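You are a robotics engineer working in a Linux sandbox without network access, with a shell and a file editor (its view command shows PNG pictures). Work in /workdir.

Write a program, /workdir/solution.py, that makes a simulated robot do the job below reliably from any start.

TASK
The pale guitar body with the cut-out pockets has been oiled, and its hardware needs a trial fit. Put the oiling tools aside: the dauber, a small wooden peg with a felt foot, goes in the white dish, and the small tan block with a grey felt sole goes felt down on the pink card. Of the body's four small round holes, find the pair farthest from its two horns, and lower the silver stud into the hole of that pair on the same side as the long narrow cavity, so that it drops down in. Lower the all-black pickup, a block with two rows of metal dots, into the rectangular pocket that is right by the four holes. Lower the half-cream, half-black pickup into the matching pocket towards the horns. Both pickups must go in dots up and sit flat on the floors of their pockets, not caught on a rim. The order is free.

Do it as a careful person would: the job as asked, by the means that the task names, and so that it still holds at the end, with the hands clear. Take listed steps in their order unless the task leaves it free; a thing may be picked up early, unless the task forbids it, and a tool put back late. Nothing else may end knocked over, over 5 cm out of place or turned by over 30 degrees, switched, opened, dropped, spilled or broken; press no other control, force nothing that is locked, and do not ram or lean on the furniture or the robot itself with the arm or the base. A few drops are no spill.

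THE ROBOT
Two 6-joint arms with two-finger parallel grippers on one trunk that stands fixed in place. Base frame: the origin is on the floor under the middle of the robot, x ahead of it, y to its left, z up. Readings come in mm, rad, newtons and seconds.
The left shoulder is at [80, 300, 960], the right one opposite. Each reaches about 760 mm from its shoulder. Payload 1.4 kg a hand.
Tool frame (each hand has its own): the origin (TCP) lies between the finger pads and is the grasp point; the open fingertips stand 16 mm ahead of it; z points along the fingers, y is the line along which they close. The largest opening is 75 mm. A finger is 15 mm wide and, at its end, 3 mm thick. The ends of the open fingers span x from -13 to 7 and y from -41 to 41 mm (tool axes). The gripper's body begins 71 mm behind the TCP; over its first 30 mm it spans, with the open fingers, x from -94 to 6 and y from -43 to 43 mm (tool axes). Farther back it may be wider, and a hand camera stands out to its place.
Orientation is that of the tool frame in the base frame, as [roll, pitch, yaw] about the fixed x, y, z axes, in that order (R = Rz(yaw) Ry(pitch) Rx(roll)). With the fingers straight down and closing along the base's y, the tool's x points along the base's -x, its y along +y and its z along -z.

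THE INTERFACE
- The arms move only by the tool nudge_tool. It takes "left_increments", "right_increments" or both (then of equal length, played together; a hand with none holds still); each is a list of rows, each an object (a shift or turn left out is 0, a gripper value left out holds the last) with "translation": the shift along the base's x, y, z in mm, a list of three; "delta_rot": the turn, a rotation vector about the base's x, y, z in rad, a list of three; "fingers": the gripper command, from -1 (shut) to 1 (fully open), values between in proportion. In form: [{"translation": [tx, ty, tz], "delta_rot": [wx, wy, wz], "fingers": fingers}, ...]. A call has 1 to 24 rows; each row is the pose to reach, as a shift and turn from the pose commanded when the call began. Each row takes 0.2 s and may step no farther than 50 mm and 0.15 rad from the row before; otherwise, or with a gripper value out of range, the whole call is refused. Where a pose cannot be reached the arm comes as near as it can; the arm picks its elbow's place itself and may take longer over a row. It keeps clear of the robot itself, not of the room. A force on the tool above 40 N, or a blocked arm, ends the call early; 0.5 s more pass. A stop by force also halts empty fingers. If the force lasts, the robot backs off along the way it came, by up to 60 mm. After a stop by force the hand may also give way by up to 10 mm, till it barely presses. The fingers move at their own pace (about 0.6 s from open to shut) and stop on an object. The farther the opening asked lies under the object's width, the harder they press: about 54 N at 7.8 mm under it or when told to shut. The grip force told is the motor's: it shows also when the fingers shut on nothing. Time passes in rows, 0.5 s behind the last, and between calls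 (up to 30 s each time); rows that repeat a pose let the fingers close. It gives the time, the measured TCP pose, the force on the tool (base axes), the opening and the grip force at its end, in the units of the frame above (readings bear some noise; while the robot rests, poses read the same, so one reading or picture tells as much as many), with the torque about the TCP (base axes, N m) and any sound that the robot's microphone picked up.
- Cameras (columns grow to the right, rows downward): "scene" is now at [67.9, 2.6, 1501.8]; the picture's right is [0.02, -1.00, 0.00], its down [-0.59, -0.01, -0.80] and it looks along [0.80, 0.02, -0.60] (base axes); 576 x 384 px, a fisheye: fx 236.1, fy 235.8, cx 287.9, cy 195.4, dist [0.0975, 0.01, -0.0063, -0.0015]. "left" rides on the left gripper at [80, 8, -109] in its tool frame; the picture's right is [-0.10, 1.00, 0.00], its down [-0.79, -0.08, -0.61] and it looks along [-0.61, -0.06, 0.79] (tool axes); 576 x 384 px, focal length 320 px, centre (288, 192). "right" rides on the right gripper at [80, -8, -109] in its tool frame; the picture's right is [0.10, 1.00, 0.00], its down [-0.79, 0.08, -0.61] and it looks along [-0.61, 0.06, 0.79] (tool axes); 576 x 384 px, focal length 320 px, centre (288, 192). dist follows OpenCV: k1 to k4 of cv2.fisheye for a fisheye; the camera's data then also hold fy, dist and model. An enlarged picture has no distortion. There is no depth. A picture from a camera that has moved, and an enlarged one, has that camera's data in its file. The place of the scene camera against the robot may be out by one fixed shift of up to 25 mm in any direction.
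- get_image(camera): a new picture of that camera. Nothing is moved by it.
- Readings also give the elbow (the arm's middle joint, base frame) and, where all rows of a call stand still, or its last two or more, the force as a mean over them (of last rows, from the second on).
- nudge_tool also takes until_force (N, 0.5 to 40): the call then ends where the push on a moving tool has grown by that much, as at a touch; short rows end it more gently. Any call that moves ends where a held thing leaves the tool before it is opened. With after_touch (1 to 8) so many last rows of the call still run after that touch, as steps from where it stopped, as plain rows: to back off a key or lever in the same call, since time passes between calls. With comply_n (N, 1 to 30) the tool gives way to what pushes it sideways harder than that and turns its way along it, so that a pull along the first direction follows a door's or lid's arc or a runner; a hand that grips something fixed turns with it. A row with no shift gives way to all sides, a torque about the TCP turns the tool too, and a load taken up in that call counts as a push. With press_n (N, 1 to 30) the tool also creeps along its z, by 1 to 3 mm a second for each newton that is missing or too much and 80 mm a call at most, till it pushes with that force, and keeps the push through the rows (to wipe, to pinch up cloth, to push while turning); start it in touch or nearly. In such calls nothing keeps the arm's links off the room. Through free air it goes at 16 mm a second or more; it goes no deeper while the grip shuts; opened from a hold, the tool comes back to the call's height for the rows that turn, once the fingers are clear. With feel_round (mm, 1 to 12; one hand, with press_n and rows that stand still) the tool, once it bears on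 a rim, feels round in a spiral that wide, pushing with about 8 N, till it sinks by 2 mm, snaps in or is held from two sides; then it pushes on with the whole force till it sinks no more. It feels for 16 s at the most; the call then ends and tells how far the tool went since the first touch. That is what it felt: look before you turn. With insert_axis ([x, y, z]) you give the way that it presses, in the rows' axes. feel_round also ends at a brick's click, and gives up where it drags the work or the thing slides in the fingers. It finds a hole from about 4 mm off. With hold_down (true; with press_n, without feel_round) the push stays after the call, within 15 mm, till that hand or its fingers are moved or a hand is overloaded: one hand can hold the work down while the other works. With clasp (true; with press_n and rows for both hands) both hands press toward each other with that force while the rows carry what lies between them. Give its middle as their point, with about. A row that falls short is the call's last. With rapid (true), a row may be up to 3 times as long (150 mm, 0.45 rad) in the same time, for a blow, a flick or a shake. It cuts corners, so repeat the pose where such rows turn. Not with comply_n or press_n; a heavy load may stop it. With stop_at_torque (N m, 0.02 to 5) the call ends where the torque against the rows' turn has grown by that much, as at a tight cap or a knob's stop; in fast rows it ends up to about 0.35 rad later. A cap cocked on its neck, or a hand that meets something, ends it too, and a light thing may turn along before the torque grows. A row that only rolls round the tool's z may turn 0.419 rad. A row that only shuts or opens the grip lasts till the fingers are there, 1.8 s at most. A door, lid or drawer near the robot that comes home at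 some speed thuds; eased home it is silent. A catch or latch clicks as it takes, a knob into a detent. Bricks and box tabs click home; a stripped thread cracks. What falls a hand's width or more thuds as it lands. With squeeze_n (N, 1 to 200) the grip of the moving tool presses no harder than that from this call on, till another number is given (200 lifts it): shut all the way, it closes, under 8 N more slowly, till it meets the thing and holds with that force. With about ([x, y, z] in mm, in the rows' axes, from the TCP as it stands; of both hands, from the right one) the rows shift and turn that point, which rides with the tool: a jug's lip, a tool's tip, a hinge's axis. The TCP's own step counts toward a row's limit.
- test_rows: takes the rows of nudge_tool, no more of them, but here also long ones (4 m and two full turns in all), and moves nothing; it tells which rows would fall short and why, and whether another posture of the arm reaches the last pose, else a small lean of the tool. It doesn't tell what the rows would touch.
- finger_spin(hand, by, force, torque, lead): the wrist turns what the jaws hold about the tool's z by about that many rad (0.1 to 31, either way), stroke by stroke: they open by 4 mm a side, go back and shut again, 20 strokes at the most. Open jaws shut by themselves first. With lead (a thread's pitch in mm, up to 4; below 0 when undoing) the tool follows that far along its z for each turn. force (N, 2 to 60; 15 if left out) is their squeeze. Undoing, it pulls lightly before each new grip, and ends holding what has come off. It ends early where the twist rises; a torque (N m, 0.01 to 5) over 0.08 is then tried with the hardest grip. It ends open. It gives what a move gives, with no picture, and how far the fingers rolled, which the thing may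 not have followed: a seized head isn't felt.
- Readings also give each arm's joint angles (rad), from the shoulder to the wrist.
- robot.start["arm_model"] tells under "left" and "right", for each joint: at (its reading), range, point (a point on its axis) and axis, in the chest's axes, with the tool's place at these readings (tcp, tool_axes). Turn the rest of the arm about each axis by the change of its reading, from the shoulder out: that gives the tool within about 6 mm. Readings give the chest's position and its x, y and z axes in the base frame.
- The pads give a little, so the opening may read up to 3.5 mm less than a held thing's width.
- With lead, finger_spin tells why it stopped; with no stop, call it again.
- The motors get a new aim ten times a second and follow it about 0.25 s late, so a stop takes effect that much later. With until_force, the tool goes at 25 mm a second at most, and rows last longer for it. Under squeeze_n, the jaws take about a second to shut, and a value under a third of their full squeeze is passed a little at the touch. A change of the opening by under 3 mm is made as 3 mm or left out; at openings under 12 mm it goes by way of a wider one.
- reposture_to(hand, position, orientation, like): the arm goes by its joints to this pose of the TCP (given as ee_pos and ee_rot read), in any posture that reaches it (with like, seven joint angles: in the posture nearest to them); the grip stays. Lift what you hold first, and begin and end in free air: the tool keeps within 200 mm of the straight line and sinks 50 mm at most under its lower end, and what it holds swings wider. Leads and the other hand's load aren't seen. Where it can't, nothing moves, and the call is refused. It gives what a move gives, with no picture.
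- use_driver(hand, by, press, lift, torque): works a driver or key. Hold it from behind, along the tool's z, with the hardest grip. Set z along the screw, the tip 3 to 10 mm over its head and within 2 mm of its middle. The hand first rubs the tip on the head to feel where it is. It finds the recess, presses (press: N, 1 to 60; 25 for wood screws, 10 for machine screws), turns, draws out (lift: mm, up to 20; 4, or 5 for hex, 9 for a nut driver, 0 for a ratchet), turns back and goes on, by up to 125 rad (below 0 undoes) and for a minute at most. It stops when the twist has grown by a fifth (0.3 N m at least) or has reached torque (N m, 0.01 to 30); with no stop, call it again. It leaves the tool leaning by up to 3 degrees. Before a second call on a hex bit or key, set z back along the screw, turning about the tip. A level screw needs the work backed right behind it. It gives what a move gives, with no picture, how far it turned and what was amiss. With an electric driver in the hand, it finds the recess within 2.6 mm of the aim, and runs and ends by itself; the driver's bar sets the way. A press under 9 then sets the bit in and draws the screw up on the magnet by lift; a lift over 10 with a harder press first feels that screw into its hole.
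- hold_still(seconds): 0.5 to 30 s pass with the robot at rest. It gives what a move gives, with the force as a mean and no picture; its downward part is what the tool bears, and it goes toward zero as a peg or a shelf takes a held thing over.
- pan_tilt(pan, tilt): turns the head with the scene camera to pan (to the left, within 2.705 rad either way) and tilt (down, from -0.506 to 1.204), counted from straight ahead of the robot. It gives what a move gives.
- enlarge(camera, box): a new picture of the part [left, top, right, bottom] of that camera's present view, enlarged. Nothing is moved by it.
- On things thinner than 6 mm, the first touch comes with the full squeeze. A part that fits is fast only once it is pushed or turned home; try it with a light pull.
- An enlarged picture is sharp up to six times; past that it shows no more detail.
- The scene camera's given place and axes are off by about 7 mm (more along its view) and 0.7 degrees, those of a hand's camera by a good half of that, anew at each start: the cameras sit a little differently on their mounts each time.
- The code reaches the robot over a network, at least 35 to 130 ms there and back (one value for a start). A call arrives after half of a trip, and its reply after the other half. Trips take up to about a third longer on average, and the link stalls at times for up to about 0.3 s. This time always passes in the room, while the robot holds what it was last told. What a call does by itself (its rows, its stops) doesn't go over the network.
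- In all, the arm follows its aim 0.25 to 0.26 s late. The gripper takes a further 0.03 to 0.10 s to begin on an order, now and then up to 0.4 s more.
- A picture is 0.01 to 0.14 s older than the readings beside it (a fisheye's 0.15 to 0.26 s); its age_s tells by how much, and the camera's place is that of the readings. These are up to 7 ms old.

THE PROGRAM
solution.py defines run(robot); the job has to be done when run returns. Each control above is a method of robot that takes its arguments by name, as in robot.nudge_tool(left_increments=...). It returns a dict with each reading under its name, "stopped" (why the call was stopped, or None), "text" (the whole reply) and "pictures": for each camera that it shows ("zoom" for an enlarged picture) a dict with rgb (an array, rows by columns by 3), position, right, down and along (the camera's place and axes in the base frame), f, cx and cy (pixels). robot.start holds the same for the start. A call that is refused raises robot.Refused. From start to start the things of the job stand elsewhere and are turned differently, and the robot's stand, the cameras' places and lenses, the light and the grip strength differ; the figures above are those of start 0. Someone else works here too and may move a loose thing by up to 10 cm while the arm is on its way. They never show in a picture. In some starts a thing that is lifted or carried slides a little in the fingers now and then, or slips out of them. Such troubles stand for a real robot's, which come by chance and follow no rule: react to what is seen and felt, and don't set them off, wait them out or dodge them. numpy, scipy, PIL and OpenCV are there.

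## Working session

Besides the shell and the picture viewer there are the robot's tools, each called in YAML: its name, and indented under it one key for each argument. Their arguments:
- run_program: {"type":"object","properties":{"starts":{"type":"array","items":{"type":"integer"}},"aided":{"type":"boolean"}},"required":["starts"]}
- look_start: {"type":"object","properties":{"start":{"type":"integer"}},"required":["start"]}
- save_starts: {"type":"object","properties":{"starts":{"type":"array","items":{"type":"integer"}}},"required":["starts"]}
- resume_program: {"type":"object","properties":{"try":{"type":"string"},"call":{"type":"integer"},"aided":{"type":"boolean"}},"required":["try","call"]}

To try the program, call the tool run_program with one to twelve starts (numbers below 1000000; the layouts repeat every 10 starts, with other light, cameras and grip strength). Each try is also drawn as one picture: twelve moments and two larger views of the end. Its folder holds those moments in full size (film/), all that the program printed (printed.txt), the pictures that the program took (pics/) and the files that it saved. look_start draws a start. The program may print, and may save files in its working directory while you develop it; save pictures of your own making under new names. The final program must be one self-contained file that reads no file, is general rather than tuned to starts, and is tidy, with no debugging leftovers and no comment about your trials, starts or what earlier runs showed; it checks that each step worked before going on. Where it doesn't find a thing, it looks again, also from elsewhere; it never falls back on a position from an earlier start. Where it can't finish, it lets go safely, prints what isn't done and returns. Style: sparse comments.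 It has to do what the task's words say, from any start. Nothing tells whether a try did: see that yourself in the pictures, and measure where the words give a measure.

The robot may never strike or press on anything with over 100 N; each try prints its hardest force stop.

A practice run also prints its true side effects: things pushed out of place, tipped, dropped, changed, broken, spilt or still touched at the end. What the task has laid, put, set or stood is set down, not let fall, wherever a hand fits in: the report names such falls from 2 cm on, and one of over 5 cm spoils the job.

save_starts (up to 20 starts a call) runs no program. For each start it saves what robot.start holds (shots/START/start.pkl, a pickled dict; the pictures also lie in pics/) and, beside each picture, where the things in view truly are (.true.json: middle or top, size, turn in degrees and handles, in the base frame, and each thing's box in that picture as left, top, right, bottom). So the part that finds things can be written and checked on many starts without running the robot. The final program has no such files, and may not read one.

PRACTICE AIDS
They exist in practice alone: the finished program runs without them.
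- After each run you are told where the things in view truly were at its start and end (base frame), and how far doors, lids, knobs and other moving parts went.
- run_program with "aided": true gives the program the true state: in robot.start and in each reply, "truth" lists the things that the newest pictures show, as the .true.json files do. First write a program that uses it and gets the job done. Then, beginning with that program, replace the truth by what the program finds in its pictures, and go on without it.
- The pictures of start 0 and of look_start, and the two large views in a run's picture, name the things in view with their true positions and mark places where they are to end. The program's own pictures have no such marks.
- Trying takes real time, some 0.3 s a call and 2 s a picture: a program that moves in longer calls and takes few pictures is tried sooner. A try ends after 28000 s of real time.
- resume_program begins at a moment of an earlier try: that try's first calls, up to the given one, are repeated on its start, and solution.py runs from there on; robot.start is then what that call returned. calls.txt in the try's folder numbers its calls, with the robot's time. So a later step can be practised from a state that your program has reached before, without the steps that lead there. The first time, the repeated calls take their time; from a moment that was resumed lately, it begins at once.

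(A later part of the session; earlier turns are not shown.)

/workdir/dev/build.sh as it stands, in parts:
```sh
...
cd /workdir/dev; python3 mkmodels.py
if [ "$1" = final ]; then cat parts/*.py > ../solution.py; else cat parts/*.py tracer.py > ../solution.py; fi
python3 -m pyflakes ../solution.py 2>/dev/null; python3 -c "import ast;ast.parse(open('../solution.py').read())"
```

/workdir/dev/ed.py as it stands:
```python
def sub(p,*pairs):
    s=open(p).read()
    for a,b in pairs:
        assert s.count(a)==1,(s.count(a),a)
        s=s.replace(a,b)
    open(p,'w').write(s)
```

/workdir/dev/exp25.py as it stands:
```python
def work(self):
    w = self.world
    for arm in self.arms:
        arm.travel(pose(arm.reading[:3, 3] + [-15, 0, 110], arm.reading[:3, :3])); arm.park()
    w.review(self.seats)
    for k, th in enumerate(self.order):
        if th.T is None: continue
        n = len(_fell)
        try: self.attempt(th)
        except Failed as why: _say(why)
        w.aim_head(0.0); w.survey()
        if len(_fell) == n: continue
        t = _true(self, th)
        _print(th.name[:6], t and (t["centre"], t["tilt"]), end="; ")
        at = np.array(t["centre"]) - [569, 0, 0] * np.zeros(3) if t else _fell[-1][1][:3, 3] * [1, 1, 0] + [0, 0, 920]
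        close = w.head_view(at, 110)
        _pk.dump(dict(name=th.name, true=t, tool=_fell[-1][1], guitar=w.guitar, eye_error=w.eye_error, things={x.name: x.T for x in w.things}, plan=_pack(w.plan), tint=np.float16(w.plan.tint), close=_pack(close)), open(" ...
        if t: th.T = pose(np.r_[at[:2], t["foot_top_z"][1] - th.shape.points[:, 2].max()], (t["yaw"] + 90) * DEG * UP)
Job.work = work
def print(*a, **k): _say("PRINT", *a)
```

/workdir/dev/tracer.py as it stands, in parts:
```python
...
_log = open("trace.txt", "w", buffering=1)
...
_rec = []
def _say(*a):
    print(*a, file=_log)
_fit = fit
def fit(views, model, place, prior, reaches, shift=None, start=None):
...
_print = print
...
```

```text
truly, at the end (base frame, mm): bridge stud middle [550.0, -250.0, 918.0], turned -90.0 degrees; lower tailpiece hole top [522.0, 28.0, 916.0], turned -15.0 degrees; felt oil dauber middle [564.0, -163.0, 943.0], turned -90.0 degrees; felt waxing block middle [530.0, 140.0, 958.0], turned -90.0 degrees; build card middle [542.0, 436.0, 901.0], turned -59.0 degrees; black pickup middle [474.0, 311.0, 910.0], turned -49.0 degrees; bridge pickup pocket top [563.0, -55.0, 924.0], turned -90.0 degrees; cream striped pickup middle [460.0, -270.0, 910.0], turned -90.0 degrees; neck pickup pocket top [564.0, -153.0, 924.0], turned -90.0 degrees; hardware drawer middle [600.0, -410.0, 740.0], slid to 0.0 (shut 0.0, open 360.0); tool drawer middle [600.0, 370.0, 740.0], slid to 0.0 (shut 0.0, open 360.0); guitar body middle [569.0, -56.0, 921.0], turned -90.0 degrees; drilled stud holder middle [705.0, -400.0, 911.0], turned -108.0 degrees; clamp drawer middle [600.0, -20.0, 740.0], slid to 0.0 (shut 0.0, open 360.0)
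truly, parts that move: tool drawer slides from 0 (shut) to 360 (open) mm: 0 at the start, 0 to 0 on the way, 0 at the end; hardware drawer slides from 0 (shut) to 360 (open) mm: 0 at the start, 0 to 0 on the way, 0 at the end; clamp drawer slides from 0 (shut) to 360 (open) mm: 0 at the start, 0 to 0 on the way, 0 at the end
k): _say("PRINT", *a)
                        ~~~~^^^^^^^^^^^^^
  File "solution.py", line 1531, in _say
    print(*a, file=_log)
    ~~~~~^^^^^^^^^^^^^^^
  File "solution.py", line 1674, in print
    def print(*a, **k): _say("PRINT", *a)
                        ~~~~^^^^^^^^^^^^^
  File "solution.py", line 1531, in _say
    print(*a, file=_log)
    ~~~~~^^^^^^^^^^^^^^^
  File "solution.py", line 1674, in print
    def print(*a, **k): _say("PRINT", *a)
                        ~~~~^^^^^^^^^^^^^
  File "solution.py", line 1531, in _say
    print(*a, file=_log)
    ~~~~~^^^^^^^^^^^^^^^
  File "solution.py", line 1674, in print
    def print(*a, **k): _say("PRINT", *a)
                        ~~~~^^^^^^^^^^^^^
  File "solution.py", line 1531, in _say
    print(*a, file=_log)
    ~~~~~^^^^^^^^^^^^^^^
  File "solution.py", line 1674, in print
    def print(*a, **k): _say("PRINT", *a)
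                        ~~~~^^^^^^^^^^^^^
  File "solution.py", line 1531, in _say
    print(*a, file=_log)
    ~~~~~^^^^^^^^^^^^^^^
  File "solution.py", line 1674, in print
    def print(*a, **k): _say("PRINT", *a)
                        ~~~~^^^^^^^^^^^^^
  File "solution.py", line 1531, in _say
    print(*a, file=_log)
    ~~~~~^^^^^^^^^^^^^^^
  File "solution.py", line 1674, in print
    def print(*a, **k): _say("PRINT", *a)
                        ~~~~^^^^^^^^^^^^^
  File "solution.py", line 1531, in _say
    print(*a, file=_log)
    ~~~~~^^^^^^^^^^^^^^^
  File "solution.py", line 1674, in print
    def print(*a, **k): _say("PRINT", *a)
                        ~~~~^^^^^^^^^^^^^
  File "solution.py", line 1531, in _say
    print(*a, file=_log)
    ~~~~~^^^^^^^^^^^^^^^
  File "solution.py", line 1674, in print
    def print(*a, **k): _say("PRINT", *a)
                        ~~~~^^^^^^^^^^^^^
  File "solution.py", line 1531, in _say
    print(*a, file=_log)
    ~~~~~^^^^^^^^^^^^^^^
  File "solution.py", line 1674, in print
    def print(*a, **k): _say("PRINT", *a)
                        ~~~~^^^^^^^^^^^^^
  File "solution.py", line 1531, in _say
    print(*a, file=_log)
    ~~~~~^^^^^^^^^^^^^^^
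  File "solution.py", line 1674, in print
    def print(*a, **k): _say("PRINT", *a)
                        ~~~~^^^^^^^^^^^^^
  File "solution.py", line 1531, in _say
    print(*a, file=_log)
    ~~~~~^^^^^^^^^^^^^^^
  File "solution.py", line 1674, in print
    def print(*a, **k): _say("PRINT", *a)
                        ~~~~^^^^^^^^^^^^^
RecursionError: maximum recursion depth exceeded

start 203: the program crashed; ended at 2 s after 1 calls; force stops 0; side effects: none; picture: runs/054_start203/film.png
truly, at the start (base frame, mm): bridge stud middle [600.0, -200.0, 918.0], turned -90.0 degrees; lower tailpiece hole top [572.0, 78.0, 916.0], turned -15.0 degrees; felt oil dauber middle [614.0, -113.0, 943.0], turned -90.0 degrees; white oil dish middle [636.0, -332.0, 918.0], turned 49.0 degrees; felt waxing block middle [580.0, 190.0, 958.0], turned -90.0 degrees; build card middle [488.0, 367.0, 901.0], turned -72.0 degrees; bridge pickup pocket top [613.0, -5.0, 924.0], turned -90.0 degrees; cream striped pickup middle [510.0, -220.0, 910.0], turned -90.0 degrees; neck pickup pocket top [614.0, -103.0, 924.0], turned -90.0 degrees; hardware drawer middle [650.0, -360.0, 740.0], slid to 0.0 (shut 0.0, open 360.0); tool drawer middle [650.0, 420.0, 740.0], slid to 0.0 (shut 0.0, open 360.0); guitar body middle [619.0, -6.0, 921.0], turned -90.0 degrees; drilled stud holder middle [755.0, -350.0, 911.0], turned -108.0 degrees; clamp drawer middle [650.0, 30.0, 740.0], slid to 0.0 (shut 0.0, open 360.0)
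truly, at the end (base frame, mm): bridge stud middle [600.0, -200.0, 918.0], turned -90.0 degrees; lower tailpiece hole top [572.0, 78.0, 916.0], turned -15.0 degrees; felt oil dauber middle [614.0, -113.0, 943.0], turned -90.0 degrees; white oil dish middle [636.0, -332.0, 918.0], turned 49.0 degrees; felt waxing block middle [580.0, 190.0, 958.0], turned -90.0 degrees; build card middle [488.0, 367.0, 901.0], turned -72.0 degrees; bridge pickup pocket top [613.0, -5.0, 924.0], turned -90.0 degrees; cream striped pickup middle [510.0, -220.0, 910.0], turned -90.0 degrees; neck pickup pocket top [614.0, -103.0, 924.0], turned -90.0 degrees; hardware drawer middle [650.0, -360.0, 740.0], slid to 0.0 (shut 0.0, open 360.0); guitar body middle [619.0, -6.0, 921.0], turned -90.0 degrees; drilled stud holder middle [755.0, -350.0, 911.0], turned -108.0 degrees; tool drawer middle [650.0, 420.0, 740.0], slid to 0.0 (shut 0.0, open 360.0); clamp drawer middle [650.0, 30.0, 740.0], slid to 0.0 (shut 0.0, open 360.0)
truly, parts that move: hardware drawer slides from 0 (shut) to 360 (open) mm: 0 at the start, 0 to 0 on the way, 0 at the end; tool drawer slides from 0 (shut) to 360 (open) mm: 0 at the start, 0 to 0 on the way, 0 at the end; clamp drawer slides from 0 (shut) to 360 (open) mm: 0 at the start, 0 to 0 on the way, 0 at the end
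k): _say("PRINT", *a)
                        ~~~~^^^^^^^^^^^^^
  File "solution.py", line 1531, in _say
    print(*a, file=_log)
    ~~~~~^^^^^^^^^^^^^^^
  File "solution.py", line 1674, in print
    def print(*a, **k): _say("PRINT", *a)
                        ~~~~^^^^^^^^^^^^^
  File "solution.py", line 1531, in _say
    print(*a, file=_log)
    ~~~~~^^^^^^^^^^^^^^^
  File "solution.py", line 1674, in print
    def print(*a, **k): _say("PRINT", *a)
                        ~~~~^^^^^^^^^^^^^
  File "solution.py", line 1531, in _say
    print(*a, file=_log)
    ~~~~~^^^^^^^^^^^^^^^
  File "solution.py", line 1674, in print
    def print(*a, **k): _say("PRINT", *a)
                        ~~~~^^^^^^^^^^^^^
  File "solution.py", line 1531, in _say
    print(*a, file=_log)
    ~~~~~^^^^^^^^^^^^^^^
  File "solution.py", line 1674, in print
    def print(*a, **k): _say("PRINT", *a)
                        ~~~~^^^^^^^^^^^^^
  File "solution.py", line 1531, in _say
    print(*a, file=_log)
    ~~~~~^^^^^^^^^^^^^^^
  File "solution.py", line 1674, in print
    def print(*a, **k): _say("PRINT", *a)
                        ~~~~^^^^^^^^^^^^^
  File "solution.py", line 1531, in _say
    print(*a, file=_log)
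    ~~~~~^^^^^^^^^^^^^^^
  File "solution.py", line 1674, in print
    def print(*a, **k): _say("PRINT", *a)
                        ~~~~^^^^^^^^^^^^^
  File "solution.py", line 1531, in _say
    print(*a, file=_log)
    ~~~~~^^^^^^^^^^^^^^^
  File "solution.py", line 1674, in print
    def print(*a, **k): _say("PRINT", *a)
                        ~~~~^^^^^^^^^^^^^
  File "solution.py", line 1531, in _say
    print(*a, file=_log)
    ~~~~~^^^^^^^^^^^^^^^
  File "solution.py", line 1674, in print
    def print(*a, **k): _say("PRINT", *a)
                        ~~~~^^^^^^^^^^^^^
  File "solution.py", line 1531, in _say
    print(*a, file=_log)
    ~~~~~^^^^^^^^^^^^^^^
  File "solution.py", line 1674, in print
    def print(*a, **k): _say("PRINT", *a)
                        ~~~~^^^^^^^^^^^^^
  File "solution.py", line 1531, in _say
    print(*a, file=_log)
    ~~~~~^^^^^^^^^^^^^^^
  File "solution.py", line 1674, in print
    def print(*a, **k): _say("PRINT", *a)
                        ~~~~^^^^^^^^^^^^^
  File "solution.py", line 1531, in _say
    print(*a, file=_log)
    ~~~~~^^^^^^^^^^^^^^^
  File "solution.py", line 1674, in print
    def print(*a, **k): _say("PRINT", *a)
                        ~~~~^^^^^^^^^^^^^
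RecursionError: maximum recursion depth exceeded

start 204: the program crashed; ended at 2 s after 1 calls; force stops 0; side effects: none; picture: runs/054_start204/film.png
truly, at the start (base frame, mm): lower tailpiece hole top [572.0, 78.0, 916.0], turned -15.0 degrees; felt oil dauber middle [614.0, -113.0, 943.0], turned -90.0 degrees; felt waxing block middle [580.0, 190.0, 958.0], turned -90.0 degrees; build card middle [502.0, 415.0, 901.0], turned 172.0 degrees; black pickup middle [593.0, 260.0, 910.0], turned 95.0 degrees; bridge pickup pocket top [613.0, -5.0, 924.0], turned -90.0 degrees; cream striped pickup middle [510.0, -220.0, 910.0], turned -90.0 degrees; neck pickup pocket top [614.0, -103.0, 924.0], turned -90.0 degrees; hardware drawer middle [650.0, -360.0, 740.0], slid to 0.0 (shut 0.0, open 360.0); tool drawer middle [650.0, 420.0, 740.0], slid to 0.0 (shut 0.0, open 360.0); guitar body middle [619.0, -6.0, 921.0], turned -90.0 degrees; drilled stud holder middle [755.0, -350.0, 911.0], turned -108.0 degrees; clamp drawer middle [650.0, 30.0, 740.0], slid to 0.0 (shut 0.0, open 360.0)
truly, at the end (base frame, mm): lower tailpiece hole top [572.0, 78.0, 916.0], turned -15.0 degrees; felt oil dauber middle [614.0, -113.0, 943.0], turned -90.0 degrees; felt waxing block middle [580.0, 190.0, 958.0], turned -90.0 degrees; build card middle [502.0, 415.0, 901.0], turned 172.0 degrees; black pickup middle [593.0, 260.0, 910.0], turned 95.0 degrees; bridge pickup pocket top [613.0, -5.0, 924.0], turned -90.0 degrees; cream striped pickup middle [510.0, -220.0, 910.0], turned -90.0 degrees; neck pickup pocket top [614.0, -103.0, 924.0], turned -90.0 degrees; hardware drawer middle [650.0, -360.0, 740.0], slid to 0.0 (shut 0.0, open 360.0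); drilled stud holder middle [755.0, -350.0, 911.0], turned -108.0 degrees; guitar body middle [619.0, -6.0, 921.0], turned -90.0 degrees; tool drawer middle [650.0, 420.0, 740.0], slid to 0.0 (shut 0.0, open 360.0); clamp drawer middle [650.0, 30.0, 740.0], slid to 0.0 (shut 0.0, open 360.0)
truly, parts that move: hardware drawer slides from 0 (shut) to 360 (open) mm: 0 at the start, 0 to 0 on the way, 0 at the end; tool drawer slides from 0 (shut) to 360 (open) mm: 0 at the start, 0 to 0 on the way, 0 at the end; clamp drawer slides from 0 (shut) to 360 (open) mm: 0 at the start, 0 to 0 on the way, 0 at the end
k): _say("PRINT", *a)
                        ~~~~^^^^^^^^^^^^^
  File "solution.py", line 1531, in _say
    print(*a, file=_log)
    ~~~~~^^^^^^^^^^^^^^^
  File "solution.py", line 1674, in print
    def print(*a, **k): _say("PRINT", *a)
                        ~~~~^^^^^^^^^^^^^
  File "solution.py", line 1531, in _say
    print(*a, file=_log)
    ~~~~~^^^^^^^^^^^^^^^
  File "solution.py", line 1674, in print
    def print(*a, **k): _say("PRINT", *a)
                        ~~~~^^^^^^^^^^^^^
  File "solution.py", line 1531, in _say
    print(*a, file=_log)
    ~~~~~^^^^^^^^^^^^^^^
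  File "solution.py", line 1674, in print
    def print(*a, **k): _say("PRINT", *a)
                        ~~~~^^^^^^^^^^^^^
  File "solution.py", line 1531, in _say
    print(*a, file=_log)
    ~~~~~^^^^^^^^^^^^^^^
  File "solution.py", line 1674, in print
    def print(*a, **k): _say("PRINT", *a)
                        ~~~~^^^^^^^^^^^^^
  File "solution.py", line 1531, in _say
    print(*a, file=_log)
    ~~~~~^^^^^^^^^^^^^^^
  File "solution.py", line 1674, in print
    def print(*a, **k): _say("PRINT", *a)
                        ~~~~^^^^^^^^^^^^^
  File "solution.py", line 1531, in _say
    print(*a, file=_log)
    ~~~~~^^^^^^^^^^^^^^^
  File "solution.py", line 1674, in print
    def print(*a, **k): _say("PRINT", *a)
                        ~~~~^^^^^^^^^^^^^
  File "solution.py", line 1531, in _say
    print(*a, file=_log)
    ~~~~~^^^^^^^^^^^^^^^
  File "solution.py", line 1674, in print
    def print(*a, **k): _say("PRINT", *a)
                        ~~~~^^^^^^^^^^^^^
  File "solution.py", line 1531, in _say
    print(*a, file=_log)
    ~~~~~^^^^^^^^^^^^^^^
  File "solution.py", line 1674, in print
    def print(*a, **k): _say("PRINT", *a)
                        ~~~~^^^^^^^^^^^^^
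  File "solution.py", line 1531, in _say
    print(*a, file=_log)
    ~~~~~^^^^^^^^^^^^^^^
  File "solution.py", line 1674, in print
    def print(*a, **k): _say("PRINT", *a)
                        ~~~~^^^^^^^^^^^^^
  File "solution.py", line 1531, in _say
    print(*a, file=_log)
    ~~~~~^^^^^^^^^^^^^^^
  File "solution.py", line 1674, in print
    def print(*a, **k): _say("PRINT", *a)
                        ~~~~^^^^^^^^^^^^^
  File "solution.py", line 1531, in _say
    print(*a, file=_log)
    ~~~~~^^^^^^^^^^^^^^^
  File "solution.py", line 1674, in print
    def print(*a, **k): _say("PRINT", *a)
                        ~~~~^^^^^^^^^^^^^
RecursionError: maximum recursion depth exceeded

start 205: the program crashed; ended at 2 s after 1 calls; force stops 0; side effects: none; picture: runs/054_start205/film.png
truly, at the start (base frame, mm): bridge stud middle [550.0, -250.0, 918.0], turned -90.0 degrees; lower tailpiece hole top [522.0, 28.0, 916.0], turned -15.0 degrees; felt oil dauber middle [564.0, -163.0, 943.0], turned -90.0 degrees; white oil dish middle [591.0, -431.0, 918.0], turned -80.0 degrees; felt waxing block middle [530.0, 140.0, 958.0], turned -90.0 degrees; build card middle [439.0, 428.0, 901.0], turned 177.0 degrees; black pickup middle [468.0, 315.0, 910.0], turned 127.0 degrees; bridge pickup pocket top [563.0, -55.0, 924.0], turned -90.0 degrees; cream striped pickup middle [460.0, -270.0, 910.0], turned -90.0 degrees; neck pickup pocket top [564.0, -153.0, 924.0], turned -90.0 degrees; tool drawer middle [600.0, 370.0, 740.0], slid to 0.0 (shut 0.0, open 360.0); hardware drawer middle [600.0, -410.0, 740.0], slid to 0.0 (shut 0.0, open 360.0); guitar body middle [569.0, -56.0, 921.0], turned -90.0 degrees; drilled stud holder middle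 [705.0, -400.0, 911.0], turned -108.0 degrees; clamp drawer middle [600.0, -20.0, 740.0], slid to 0.0 (shut 0.0, open 360.0)
truly, at the end (base frame, mm): bridge stud middle [550.0, -250.0, 918.0], turned -90.0 degrees; lower tailpiece hole top [522.0, 28.0, 916.0], turned -15.0 degrees; felt oil dauber middle [564.0, -163.0, 943.0], turned -90.0 degrees; white oil dish middle [591.0, -431.0, 918.0], turned -80.0 degrees; felt waxing block middle [530.0, 140.0, 958.0], turned -90.0 degrees; build card middle [439.0, 428.0, 901.0], turned 177.0 degrees; black pickup middle [468.0, 315.0, 910.0], turned 127.0 degrees; bridge pickup pocket top [563.0, -55.0, 924.0], turned -90.0 degrees; cream striped pickup middle [460.0, -270.0, 910.0], turned -90.0 degrees; neck pickup pocket top [564.0, -153.0, 924.0], turned -90.0 degrees; hardware drawer middle [600.0, -410.0, 740.0], slid to 0.0 (shut 0.0, open 360.0); guitar body middle [569.0, -56.0, 921.0], turned -90.0 degrees; tool drawer middle [600.0, 370.0, 740.0], slid to 0.0 (shut 0.0, open 360.0); drilled stud holder middle [705.0, -400.0, 911.0], turned -108.0 degrees; clamp drawer middle [600.0, -20.0, 740.0], slid to 0.0 (shut 0.0, open 360.0)
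truly, parts that move: tool drawer slides from 0 (shut) to 360 (open) mm: 0 at the start, 0 to 0 on the way, 0 at the end; hardware drawer slides from 0 (shut) to 360 (open) mm: 0 at the start, 0 to 0 on the way, 0 at the end; clamp drawer slides from 0 (shut) to 360 (open) mm: 0 at the start, 0 to 0 on the way, 0 at the end
k): _say("PRINT", *a)
                        ~~~~^^^^^^^^^^^^^
  File "solution.py", line 1531, in _say
    print(*a, file=_log)
    ~~~~~^^^^^^^^^^^^^^^
  File "solution.py", line 1674, in print
    def print(*a, **k): _say("PRINT", *a)
                        ~~~~^^^^^^^^^^^^^
  File "solution.py", line 1531, in _say
    print(*a, file=_log)
    ~~~~~^^^^^^^^^^^^^^^
  File "solution.py", line 1674, in print
    def print(*a, **k): _say("PRINT", *a)
                        ~~~~^^^^^^^^^^^^^
  File "solution.py", line 1531, in _say
    print(*a, file=_log)
    ~~~~~^^^^^^^^^^^^^^^
  File "solution.py", line 1674, in print
    def print(*a, **k): _say("PRINT", *a)
                        ~~~~^^^^^^^^^^^^^
  File "solution.py", line 1531, in _say
    print(*a, file=_log)
    ~~~~~^^^^^^^^^^^^^^^
  File "solution.py", line 1674, in print
    def print(*a, **k): _say("PRINT", *a)
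                        ~~~~^^^^^^^^^^^^^
  File "solution.py", line 1531, in _say
    print(*a, file=_log)
    ~~~~~^^^^^^^^^^^^^^^
  File "solution.py", line 1674, in print
    def print(*a, **k): _say("PRINT", *a)
                        ~~~~^^^^^^^^^^^^^
  File "solution.py", line 1531, in _say
    print(*a, file=_log)
    ~~~~~^^^^^^^^^^^^^^^
  File "solution.py", line 1674, in print
    def print(*a, **k): _say("PRINT", *a)
                        ~~~~^^^^^^^^^^^^^
  File "solution.py", line 1531, in _say
    print(*a, file=_log)
    ~~~~~^^^^^^^^^^^^^^^
  File "solution.py", line 1674, in print
    def print(*a, **k): _say("PRINT", *a)
                        ~~~~^^^^^^^^^^^^^
  File "solution.py", line 1531, in _say
    print(*a, file=_log)
    ~~~~~^^^^^^^^^^^^^^^
  File "solution.py", line 1674, in print
    def print(*a, **k): _say("PRINT", *a)
                        ~~~~^^^^^^^^^^^^^
  File "solution.py", line 1531, in _say
    print(*a, file=_log)
    ~~~~~^^^^^^^^^^^^^^^
  File "solution.py", line 1674, in print
    def print(*a, **k): _say("PRINT", *a)
                        ~~~~^^^^^^^^^^^^^
  File "solution.py", line 1531, in _say
    print(*a, file=_log)
    ~~~~~^^^^^^^^^^^^^^^
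  File "solution.py", line 1674, in print
    def print(*a, **k): _say("PRINT", *a)
                        ~~~~^^^^^^^^^^^^^
  File "solution.py", line 1531, in _say
    print(*a, file=_log)
    ~~~~~^^^^^^^^^^^^^^^
  File "solution.py", line 1674, in print
    def print(*a, **k): _say("PRINT", *a)
                        ~~~~^^^^^^^^^^^^^
RecursionError: maximum recursion depth exceeded

start 206: the program crashed; ended at 2 s after 1 calls; force stops 0; side effects: none; picture: runs/054_start206/film.png
truly, at the start (base frame, mm): bridge stud middle [600.0, -300.0, 918.0], turned -90.0 degrees; lower tailpiece hole top [572.0, -22.0, 916.0], turned -15.0 degrees; felt oil dauber middle [614.0, -213.0, 943.0], turned -90.0 degrees; felt waxing block middle [580.0, 90.0, 958.0], turned -90.0 degrees; build card middle [633.0, 349.0, 901.0], turned 88.0 degrees; black pickup middle [686.0, 230.0, 910.0], turned -19.0 degrees; bridge pickup pocket top [613.0, -105.0, 924.0], turned -90.0 degrees; neck pickup pocket top [614.0, -203.0, 924.0], turned -90.0 degrees; tool drawer middle [650.0, 320.0, 740.0], slid to 0.0 (shut 0.0, open 360.0); hardware drawer middle [650.0, -460.0, 740.0], slid to 0.0 (shut 0.0, open 360.0); guitar body middle [619.0, -106.0, 921.0], turned -90.0 degrees; clamp drawer middle [650.0, -70.0, 740.0], slid to 0.0 (shut 0.0, open 360.0); drilled stud holder middle [755.0, -450.0, 911.0], turned -108.0 degrees; wooden mallet middle [762.0, 455.0, 930.0], turned 88.0 degrees
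truly, at the end (base frame, mm): bridge stud middle [600.0, -300.0, 918.0], turned -90.0 degrees; lower tailpiece hole top [572.0, -22.0, 916.0], turned -15.0 degrees; felt oil dauber middle [614.0, -213.0, 943.0], turned -90.0 degrees; felt waxing block middle [580.0, 90.0, 958.0], turned -90.0 degrees; build card middle [633.0, 349.0, 901.0], turned 88.0 degrees; black pickup middle [686.0, 230.0, 910.0], turned -19.0 degrees; bridge pickup pocket top [613.0, -105.0, 924.0], turned -90.0 degrees; neck pickup pocket top [614.0, -203.0, 924.0], turned -90.0 degrees; hardware drawer middle [650.0, -460.0, 740.0], slid to 0.0 (shut 0.0, open 360.0); guitar body middle [619.0, -106.0, 921.0], turned -90.0 degrees; tool drawer middle [650.0, 320.0, 740.0], slid to 0.0 (shut 0.0, open 360.0); clamp drawer middle [650.0, -70.0, 740.0], slid to 0.0 (shut 0.0, open 360.0); drilled stud holder middle [755.0, -450.0, 911.0], turned -108.0 degrees
truly, parts that move: tool drawer slides from 0 (shut) to 360 (open) mm: 0 at the start, 0 to 0 on the way, 0 at the end; hardware drawer slides from 0 (shut) to 360 (open) mm: 0 at the start, 0 to 0 on the way, 0 at the end; clamp drawer slides from 0 (shut) to 360 (open) mm: 0 at the start, 0 to 0 on the way, 0 at the end
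k): _say("PRINT", *a)
                        ~~~~^^^^^^^^^^^^^
  File "solution.py", line 1531, in _say
    print(*a, file=_log)
    ~~~~~^^^^^^^^^^^^^^^
  File "solution.py", line 1674, in print
    def print(*a, **k): _say("PRINT", *a)
                        ~~~~^^^^^^^^^^^^^
  File "solution.py", line 1531, in _say
    print(*a, file=_log)
    ~~~~~^^^^^^^^^^^^^^^
  File "solution.py", line 1674, in print
    def print(*a, **k): _say("PRINT", *a)
                        ~~~~^^^^^^^^^^^^^
  File "solution.py", line 1531, in _say
    print(*a, file=_log)
    ~~~~~^^^^^^^^^^^^^^^
  File "solution.py", line 1674, in print
    def print(*a, **k): _say("PRINT", *a)
                        ~~~~^^^^^^^^^^^^^
  File "solution.py", line 1531, in _say
    print(*a, file=_log)
    ~~~~~^^^^^^^^^^^^^^^
  File "solution.py", line 1674, in print
    def print(*a, **k): _say("PRINT", *a)
                        ~~~~^^^^^^^^^^^^^
  File "solution.py", line 1531, in _say
    print(*a, file=_log)
    ~~~~~^^^^^^^^^^^^^^^
  File "solution.py", line 1674, in print
    def print(*a, **k): _say("PRINT", *a)
                        ~~~~^^^^^^^^^^^^^
  File "solution.py", line 1531, in _say
    print(*a, file=_log)
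    ~~~~~^^^^^^^^^^^^^^^
  File "solution.py", line 1674, in print
    def print(*a, **k): _say("PRINT", *a)
                        ~~~~^^^^^^^^^^^^^
  File "solution.py", line 1531, in _say
    print(*a, file=_log)
    ~~~~~^^^^^^^^^^^^^^^
  File "solution.py", line 1674, in print
    def print(*a, **k): _say("PRINT", *a)
                        ~~~~^^^^^^^^^^^^^
  File "solution.py", line 1531, in _say
    print(*a, file=_log)
    ~~~~~^^^^^^^^^^^^^^^
  File "solution.py", line 1674, in print
    def print(*a, **k): _say("PRINT", *a)
                        ~~~~^^^^^^^^^^^^^
  File "solution.py", line 1531, in _say
    print(*a, file=_log)
    ~~~~~^^^^^^^^^^^^^^^
  File "solution.py", line 1674, in print
    def print(*a, **k): _say("PRINT", *a)
                        ~~~~^^^^^^^^^^^^^
  File "solution.py", line 1531, in _say
    print(*a, file=_log)
    ~~~~~^^^^^^^^^^^^^^^
  File "solution.py", line 1674, in print
    def print(*a, **k): _say("PRINT", *a)
                        ~~~~^^^^^^^^^^^^^
  File "solution.py", line 1531, in _say
    print(*a, file=_log)
    ~~~~~^^^^^^^^^^^^^^^
  File "solution.py", line 1674, in print
    def print(*a, **k): _say("PRINT", *a)
                        ~~~~^^^^^^^^^^^^^
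RecursionError: maximum recursion depth exceeded

start 207: the program crashed; ended at 2 s after 1 calls; force stops 0; side effects: none; picture: runs/054_start207/film.png
truly, at the start (base frame, mm): bridge stud middle [550.0, -250.0, 918.0], turned -90.0 degrees; lower tailpiece hole top [522.0, 28.0, 916.0], turned -15.0 degrees; felt oil dauber middle [564.0, -163.0, 943.0], turned -90.0 degrees; white oil dish middle [497.0, -395.0, 918.0], turned -118.0 degrees; felt waxing block middle [530.0, 140.0, 958.0], turned -90.0 degrees; build card middle [482.0, 449.0, 901.0], turned 67.0 degrees; black pickup middle [612.0, 243.0, 910.0], turned 103.0 degrees; bridge pickup pocket top [563.0, -55.0, 924.0], turned -90.0 degrees; cream striped pickup middle [460.0, -270.0, 910.0], turned -90.0 degrees; neck pickup pocket top [564.0, -153.0, 924.0], turned -90.0 degrees; tool drawer middle [600.0, 370.0, 740.0], slid to 0.0 (shut 0.0, open 360.0); hardware drawer middle [600.0, -410.0, 740.0], slid to 0.0 (shut 0.0, open 360.0); guitar body middle [569.0, -56.0, 921.0], turned -90.0 degrees; drilled stud holder middle [705.0, -400.0, 911.0], turned -108.0 degrees; clamp drawer middle [600.0, -20.0, 740.0], slid to 0.0 (shut 0.0, open 360.0)
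truly, at the end (base frame, mm): bridge stud middle [550.0, -250.0, 918.0], turned -90.0 degrees; lower tailpiece hole top [522.0, 28.0, 916.0], turned -15.0 degrees; felt oil dauber middle [564.0, -163.0, 943.0], turned -90.0 degrees; white oil dish middle [497.0, -395.0, 918.0], turned -118.0 degrees; felt waxing block middle [530.0, 140.0, 958.0], turned -90.0 degrees; build card middle [482.0, 449.0, 901.0], turned 67.0 degrees; black pickup middle [612.0, 243.0, 910.0], turned 103.0 degrees; bridge pickup pocket top [563.0, -55.0, 924.0], turned -90.0 degrees; cream striped pickup middle [460.0, -270.0, 910.0], turned -90.0 degrees; neck pickup pocket top [564.0, -153.0, 924.0], turned -90.0 degrees; hardware drawer middle [600.0, -410.0, 740.0], slid to 0.0 (shut 0.0, open 360.0); guitar body middle [569.0, -56.0, 921.0], turned -90.0 degrees; tool drawer middle [600.0, 370.0, 740.0], slid to 0.0 (shut 0.0, open 360.0); drilled stud holder middle [705.0, -400.0, 911.0], turned -108.0 degrees; clamp drawer middle [600.0, -20.0, 740.0], slid to 0.0 (shut 0.0, open 360.0)
truly, parts that move: tool drawer slides from 0 (shut) to 360 (open) mm: 0 at the start, 0 to 0 on the way, 0 at the end; hardware drawer slides from 0 (shut) to 360 (open) mm: 0 at the start, 0 to 0 on the way, 0 at the end; clamp drawer slides from 0 (shut) to 360 (open) mm: 0 at the start, 0 to 0 on the way, 0 at the end
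k): _say("PRINT", *a)
                        ~~~~^^^^^^^^^^^^^
  File "solution.py", line 1531, in _say
    print(*a, file=_log)
    ~~~~~^^^^^^^^^^^^^^^
  File "solution.py", line 1674, in print
    def print(*a, **k): _say("PRINT", *a)
                        ~~~~^^^^^^^^^^^^^
  File "solution.py", line 1531, in _say
    print(*a, file=_log)
    ~~~~~^^^^^^^^^^^^^^^
  File "solution.py", line 1674, in print
    def print(*a, **k): _say("PRINT", *a)
                        ~~~~^^^^^^^^^^^^^
  File "solution.py", line 1531, in _say
    print(*a, file=_log)
    ~~~~~^^^^^^^^^^^^^^^
  File "solution.py", line 1674, in print
    def print(*a, **k): _say("PRINT", *a)
                        ~~~~^^^^^^^^^^^^^
  File "solution.py", line 1531, in _say
    print(*a, file=_log)
    ~~~~~^^^^^^^^^^^^^^^
  File "solution.py", line 1674, in print
    def print(*a, **k): _say("PRINT", *a)
                        ~~~~^^^^^^^^^^^^^
  File "solution.py", line 1531, in _say
    print(*a, file=_log)
    ~~~~~^^^^^^^^^^^^^^^
  File "solution.py", line 1674, in print
    def print(*a, **k): _say("PRINT", *a)
                        ~~~~^^^^^^^^^^^^^
  File "solution.py", line 1531, in _say
    print(*a, file=_log)
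    ~~~~~^^^^^^^^^^^^^^^
  File "solution.py", line 1674, in print
    def print(*a, **k): _say("PRINT", *a)
                        ~~~~^^^^^^^^^^^^^
  File "solution.py", line 1531, in _say
    print(*a, file=_log)
    ~~~~~^^^^^^^^^^^^^^^
  File "solution.py", line 1674, in print
    def print(*a, **k): _say("PRINT", *a)
                        ~~~~^^^^^^^^^^^^^
  File "solution.py", line 1531, in _say
    print(*a, file=_log)
    ~~~~~^^^^^^^^^^^^^^^
  File "solution.py", line 1674, in print
    def print(*a, **k): _say("PRINT", *a)
                        ~~~~^^^^^^^^^^^^^
  File "solution.py", line 1531, in _say
    print(*a, file=_log)
    ~~~~~^^^^^^^^^^^^^^^
  File "solution.py", line 1674, in print
    def print(*a, **k): _say("PRINT", *a)
                        ~~~~^^^^^^^^^^^^^
  File "solution.py", line 1531, in _say
    print(*a, file=_log)
    ~~~~~^^^^^^^^^^^^^^^
  File "solution.py", line 1674, in print
    def print(*a, **k): _say("PRINT", *a)
                        ~~~~^^^^^^^^^^^^^
  File "solution.py", line 1531, in _say
    print(*a, file=_log)
    ~~~~~^^^^^^^^^^^^^^^
  File "solution.py", line 1674, in print
    def print(*a, **k): _say("PRINT", *a)
                        ~~~~^^^^^^^^^^^^^
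RecursionError: maximum recursion depth exceeded
```

```bash
cd /workdir/dev; python3 - <<'E'
from ed import sub
sub('tracer.py',('''def _say(*a):
    print(*a, file=_log)''','''def _say(*a):
    _log.write(" ".join(map(str, a)) + "\\n")'''))
open('tracer.py','a').write('''_run = run
def run(robot):
    try: _run(robot)
    except Exception: _say(_tb.format_exc()); _print("CRASH", _tb.format_exc(-2)[-400:])
''')
E
cat parts/*.py tracer.py drop.py exp25.py > ../solution.py
```

```text
(no output)
```

run_program:
  starts: [200]
  aided: true

```text
start 200: the program ran to its end; ended at 231 s after 152 calls; force stops 0; side effects: wax pad was dropped, not set down; picture: runs/055_start200/film.png
truly, at the start (base frame, mm): lower tailpiece hole top [572.0, 28.0, 916.0], turned -15.0 degrees; felt oil dauber middle [614.0, -163.0, 943.0], turned -90.0 degrees; white oil dish middle [670.0, -356.0, 918.0], turned 178.0 degrees; felt waxing block middle [580.0, 140.0, 958.0], turned -90.0 degrees; build card middle [491.0, 444.0, 901.0], turned -108.0 degrees; black pickup middle [562.0, 267.0, 910.0], turned 22.0 degrees; bridge pickup pocket top [613.0, -55.0, 924.0], turned -90.0 degrees; cream striped pickup middle [510.0, -270.0, 910.0], turned -90.0 degrees; neck pickup pocket top [614.0, -153.0, 924.0], turned -90.0 degrees; tool drawer middle [650.0, 370.0, 740.0], slid to 0.0 (shut 0.0, open 360.0); hardware drawer middle [650.0, -410.0, 740.0], slid to 0.0 (shut 0.0, open 360.0); drilled stud holder middle [755.0, -400.0, 911.0], turned -108.0 degrees; guitar body middle [619.0, -56.0, 921.0], turned -90.0 degrees; clamp drawer middle [650.0, -20.0, 740.0], slid to 0.0 (shut 0.0, open 360.0)
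truly, at the end (base frame, mm): bridge stud middle [598.0, -123.0, 960.0], turned -81.0 degrees; lower tailpiece hole top [572.0, 28.0, 916.0], turned -15.0 degrees; felt oil dauber middle [615.0, -166.0, 943.0], turned -90.0 degrees; white oil dish middle [670.0, -356.0, 918.0], turned 178.0 degrees; felt waxing block middle [530.0, 379.0, 916.0], turned -105.0 degrees; build card middle [488.0, 444.0, 901.0], turned -107.0 degrees; black pickup middle [552.0, 208.0, 917.0], turned -158.0 degrees; bridge pickup pocket top [613.0, -55.0, 924.0], turned -90.0 degrees; cream striped pickup middle [510.0, -270.0, 910.0], turned -90.0 degrees; neck pickup pocket top [614.0, -153.0, 924.0], turned -90.0 degrees
truly, parts that move: tool drawer slides from 0 (shut) to 360 (open) mm: 0 at the start, 0 to 0 on the way, 0 at the end; hardware drawer slides from 0 (shut) to 360 (open) mm: 0 at the start, 0 to 0 on the way, 0 at the end; clamp drawer slides from 0 (shut) to 360 (open) mm: 0 at the start, 0 to 0 on the way, 0 at the end; bench scale tare button slides from 0 (shut) to 2 (open) mm: -0 at the start, -0 to -0 on the way, -0 at the end
dauber ([615.0, -166.0, 943.0], 0); felt b ([530.0, 379.0, 916.0], 0); black  ([552.0, 208.0, 917.0], 90); stud ([598.0, -123.0, 960.0], 0);
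```

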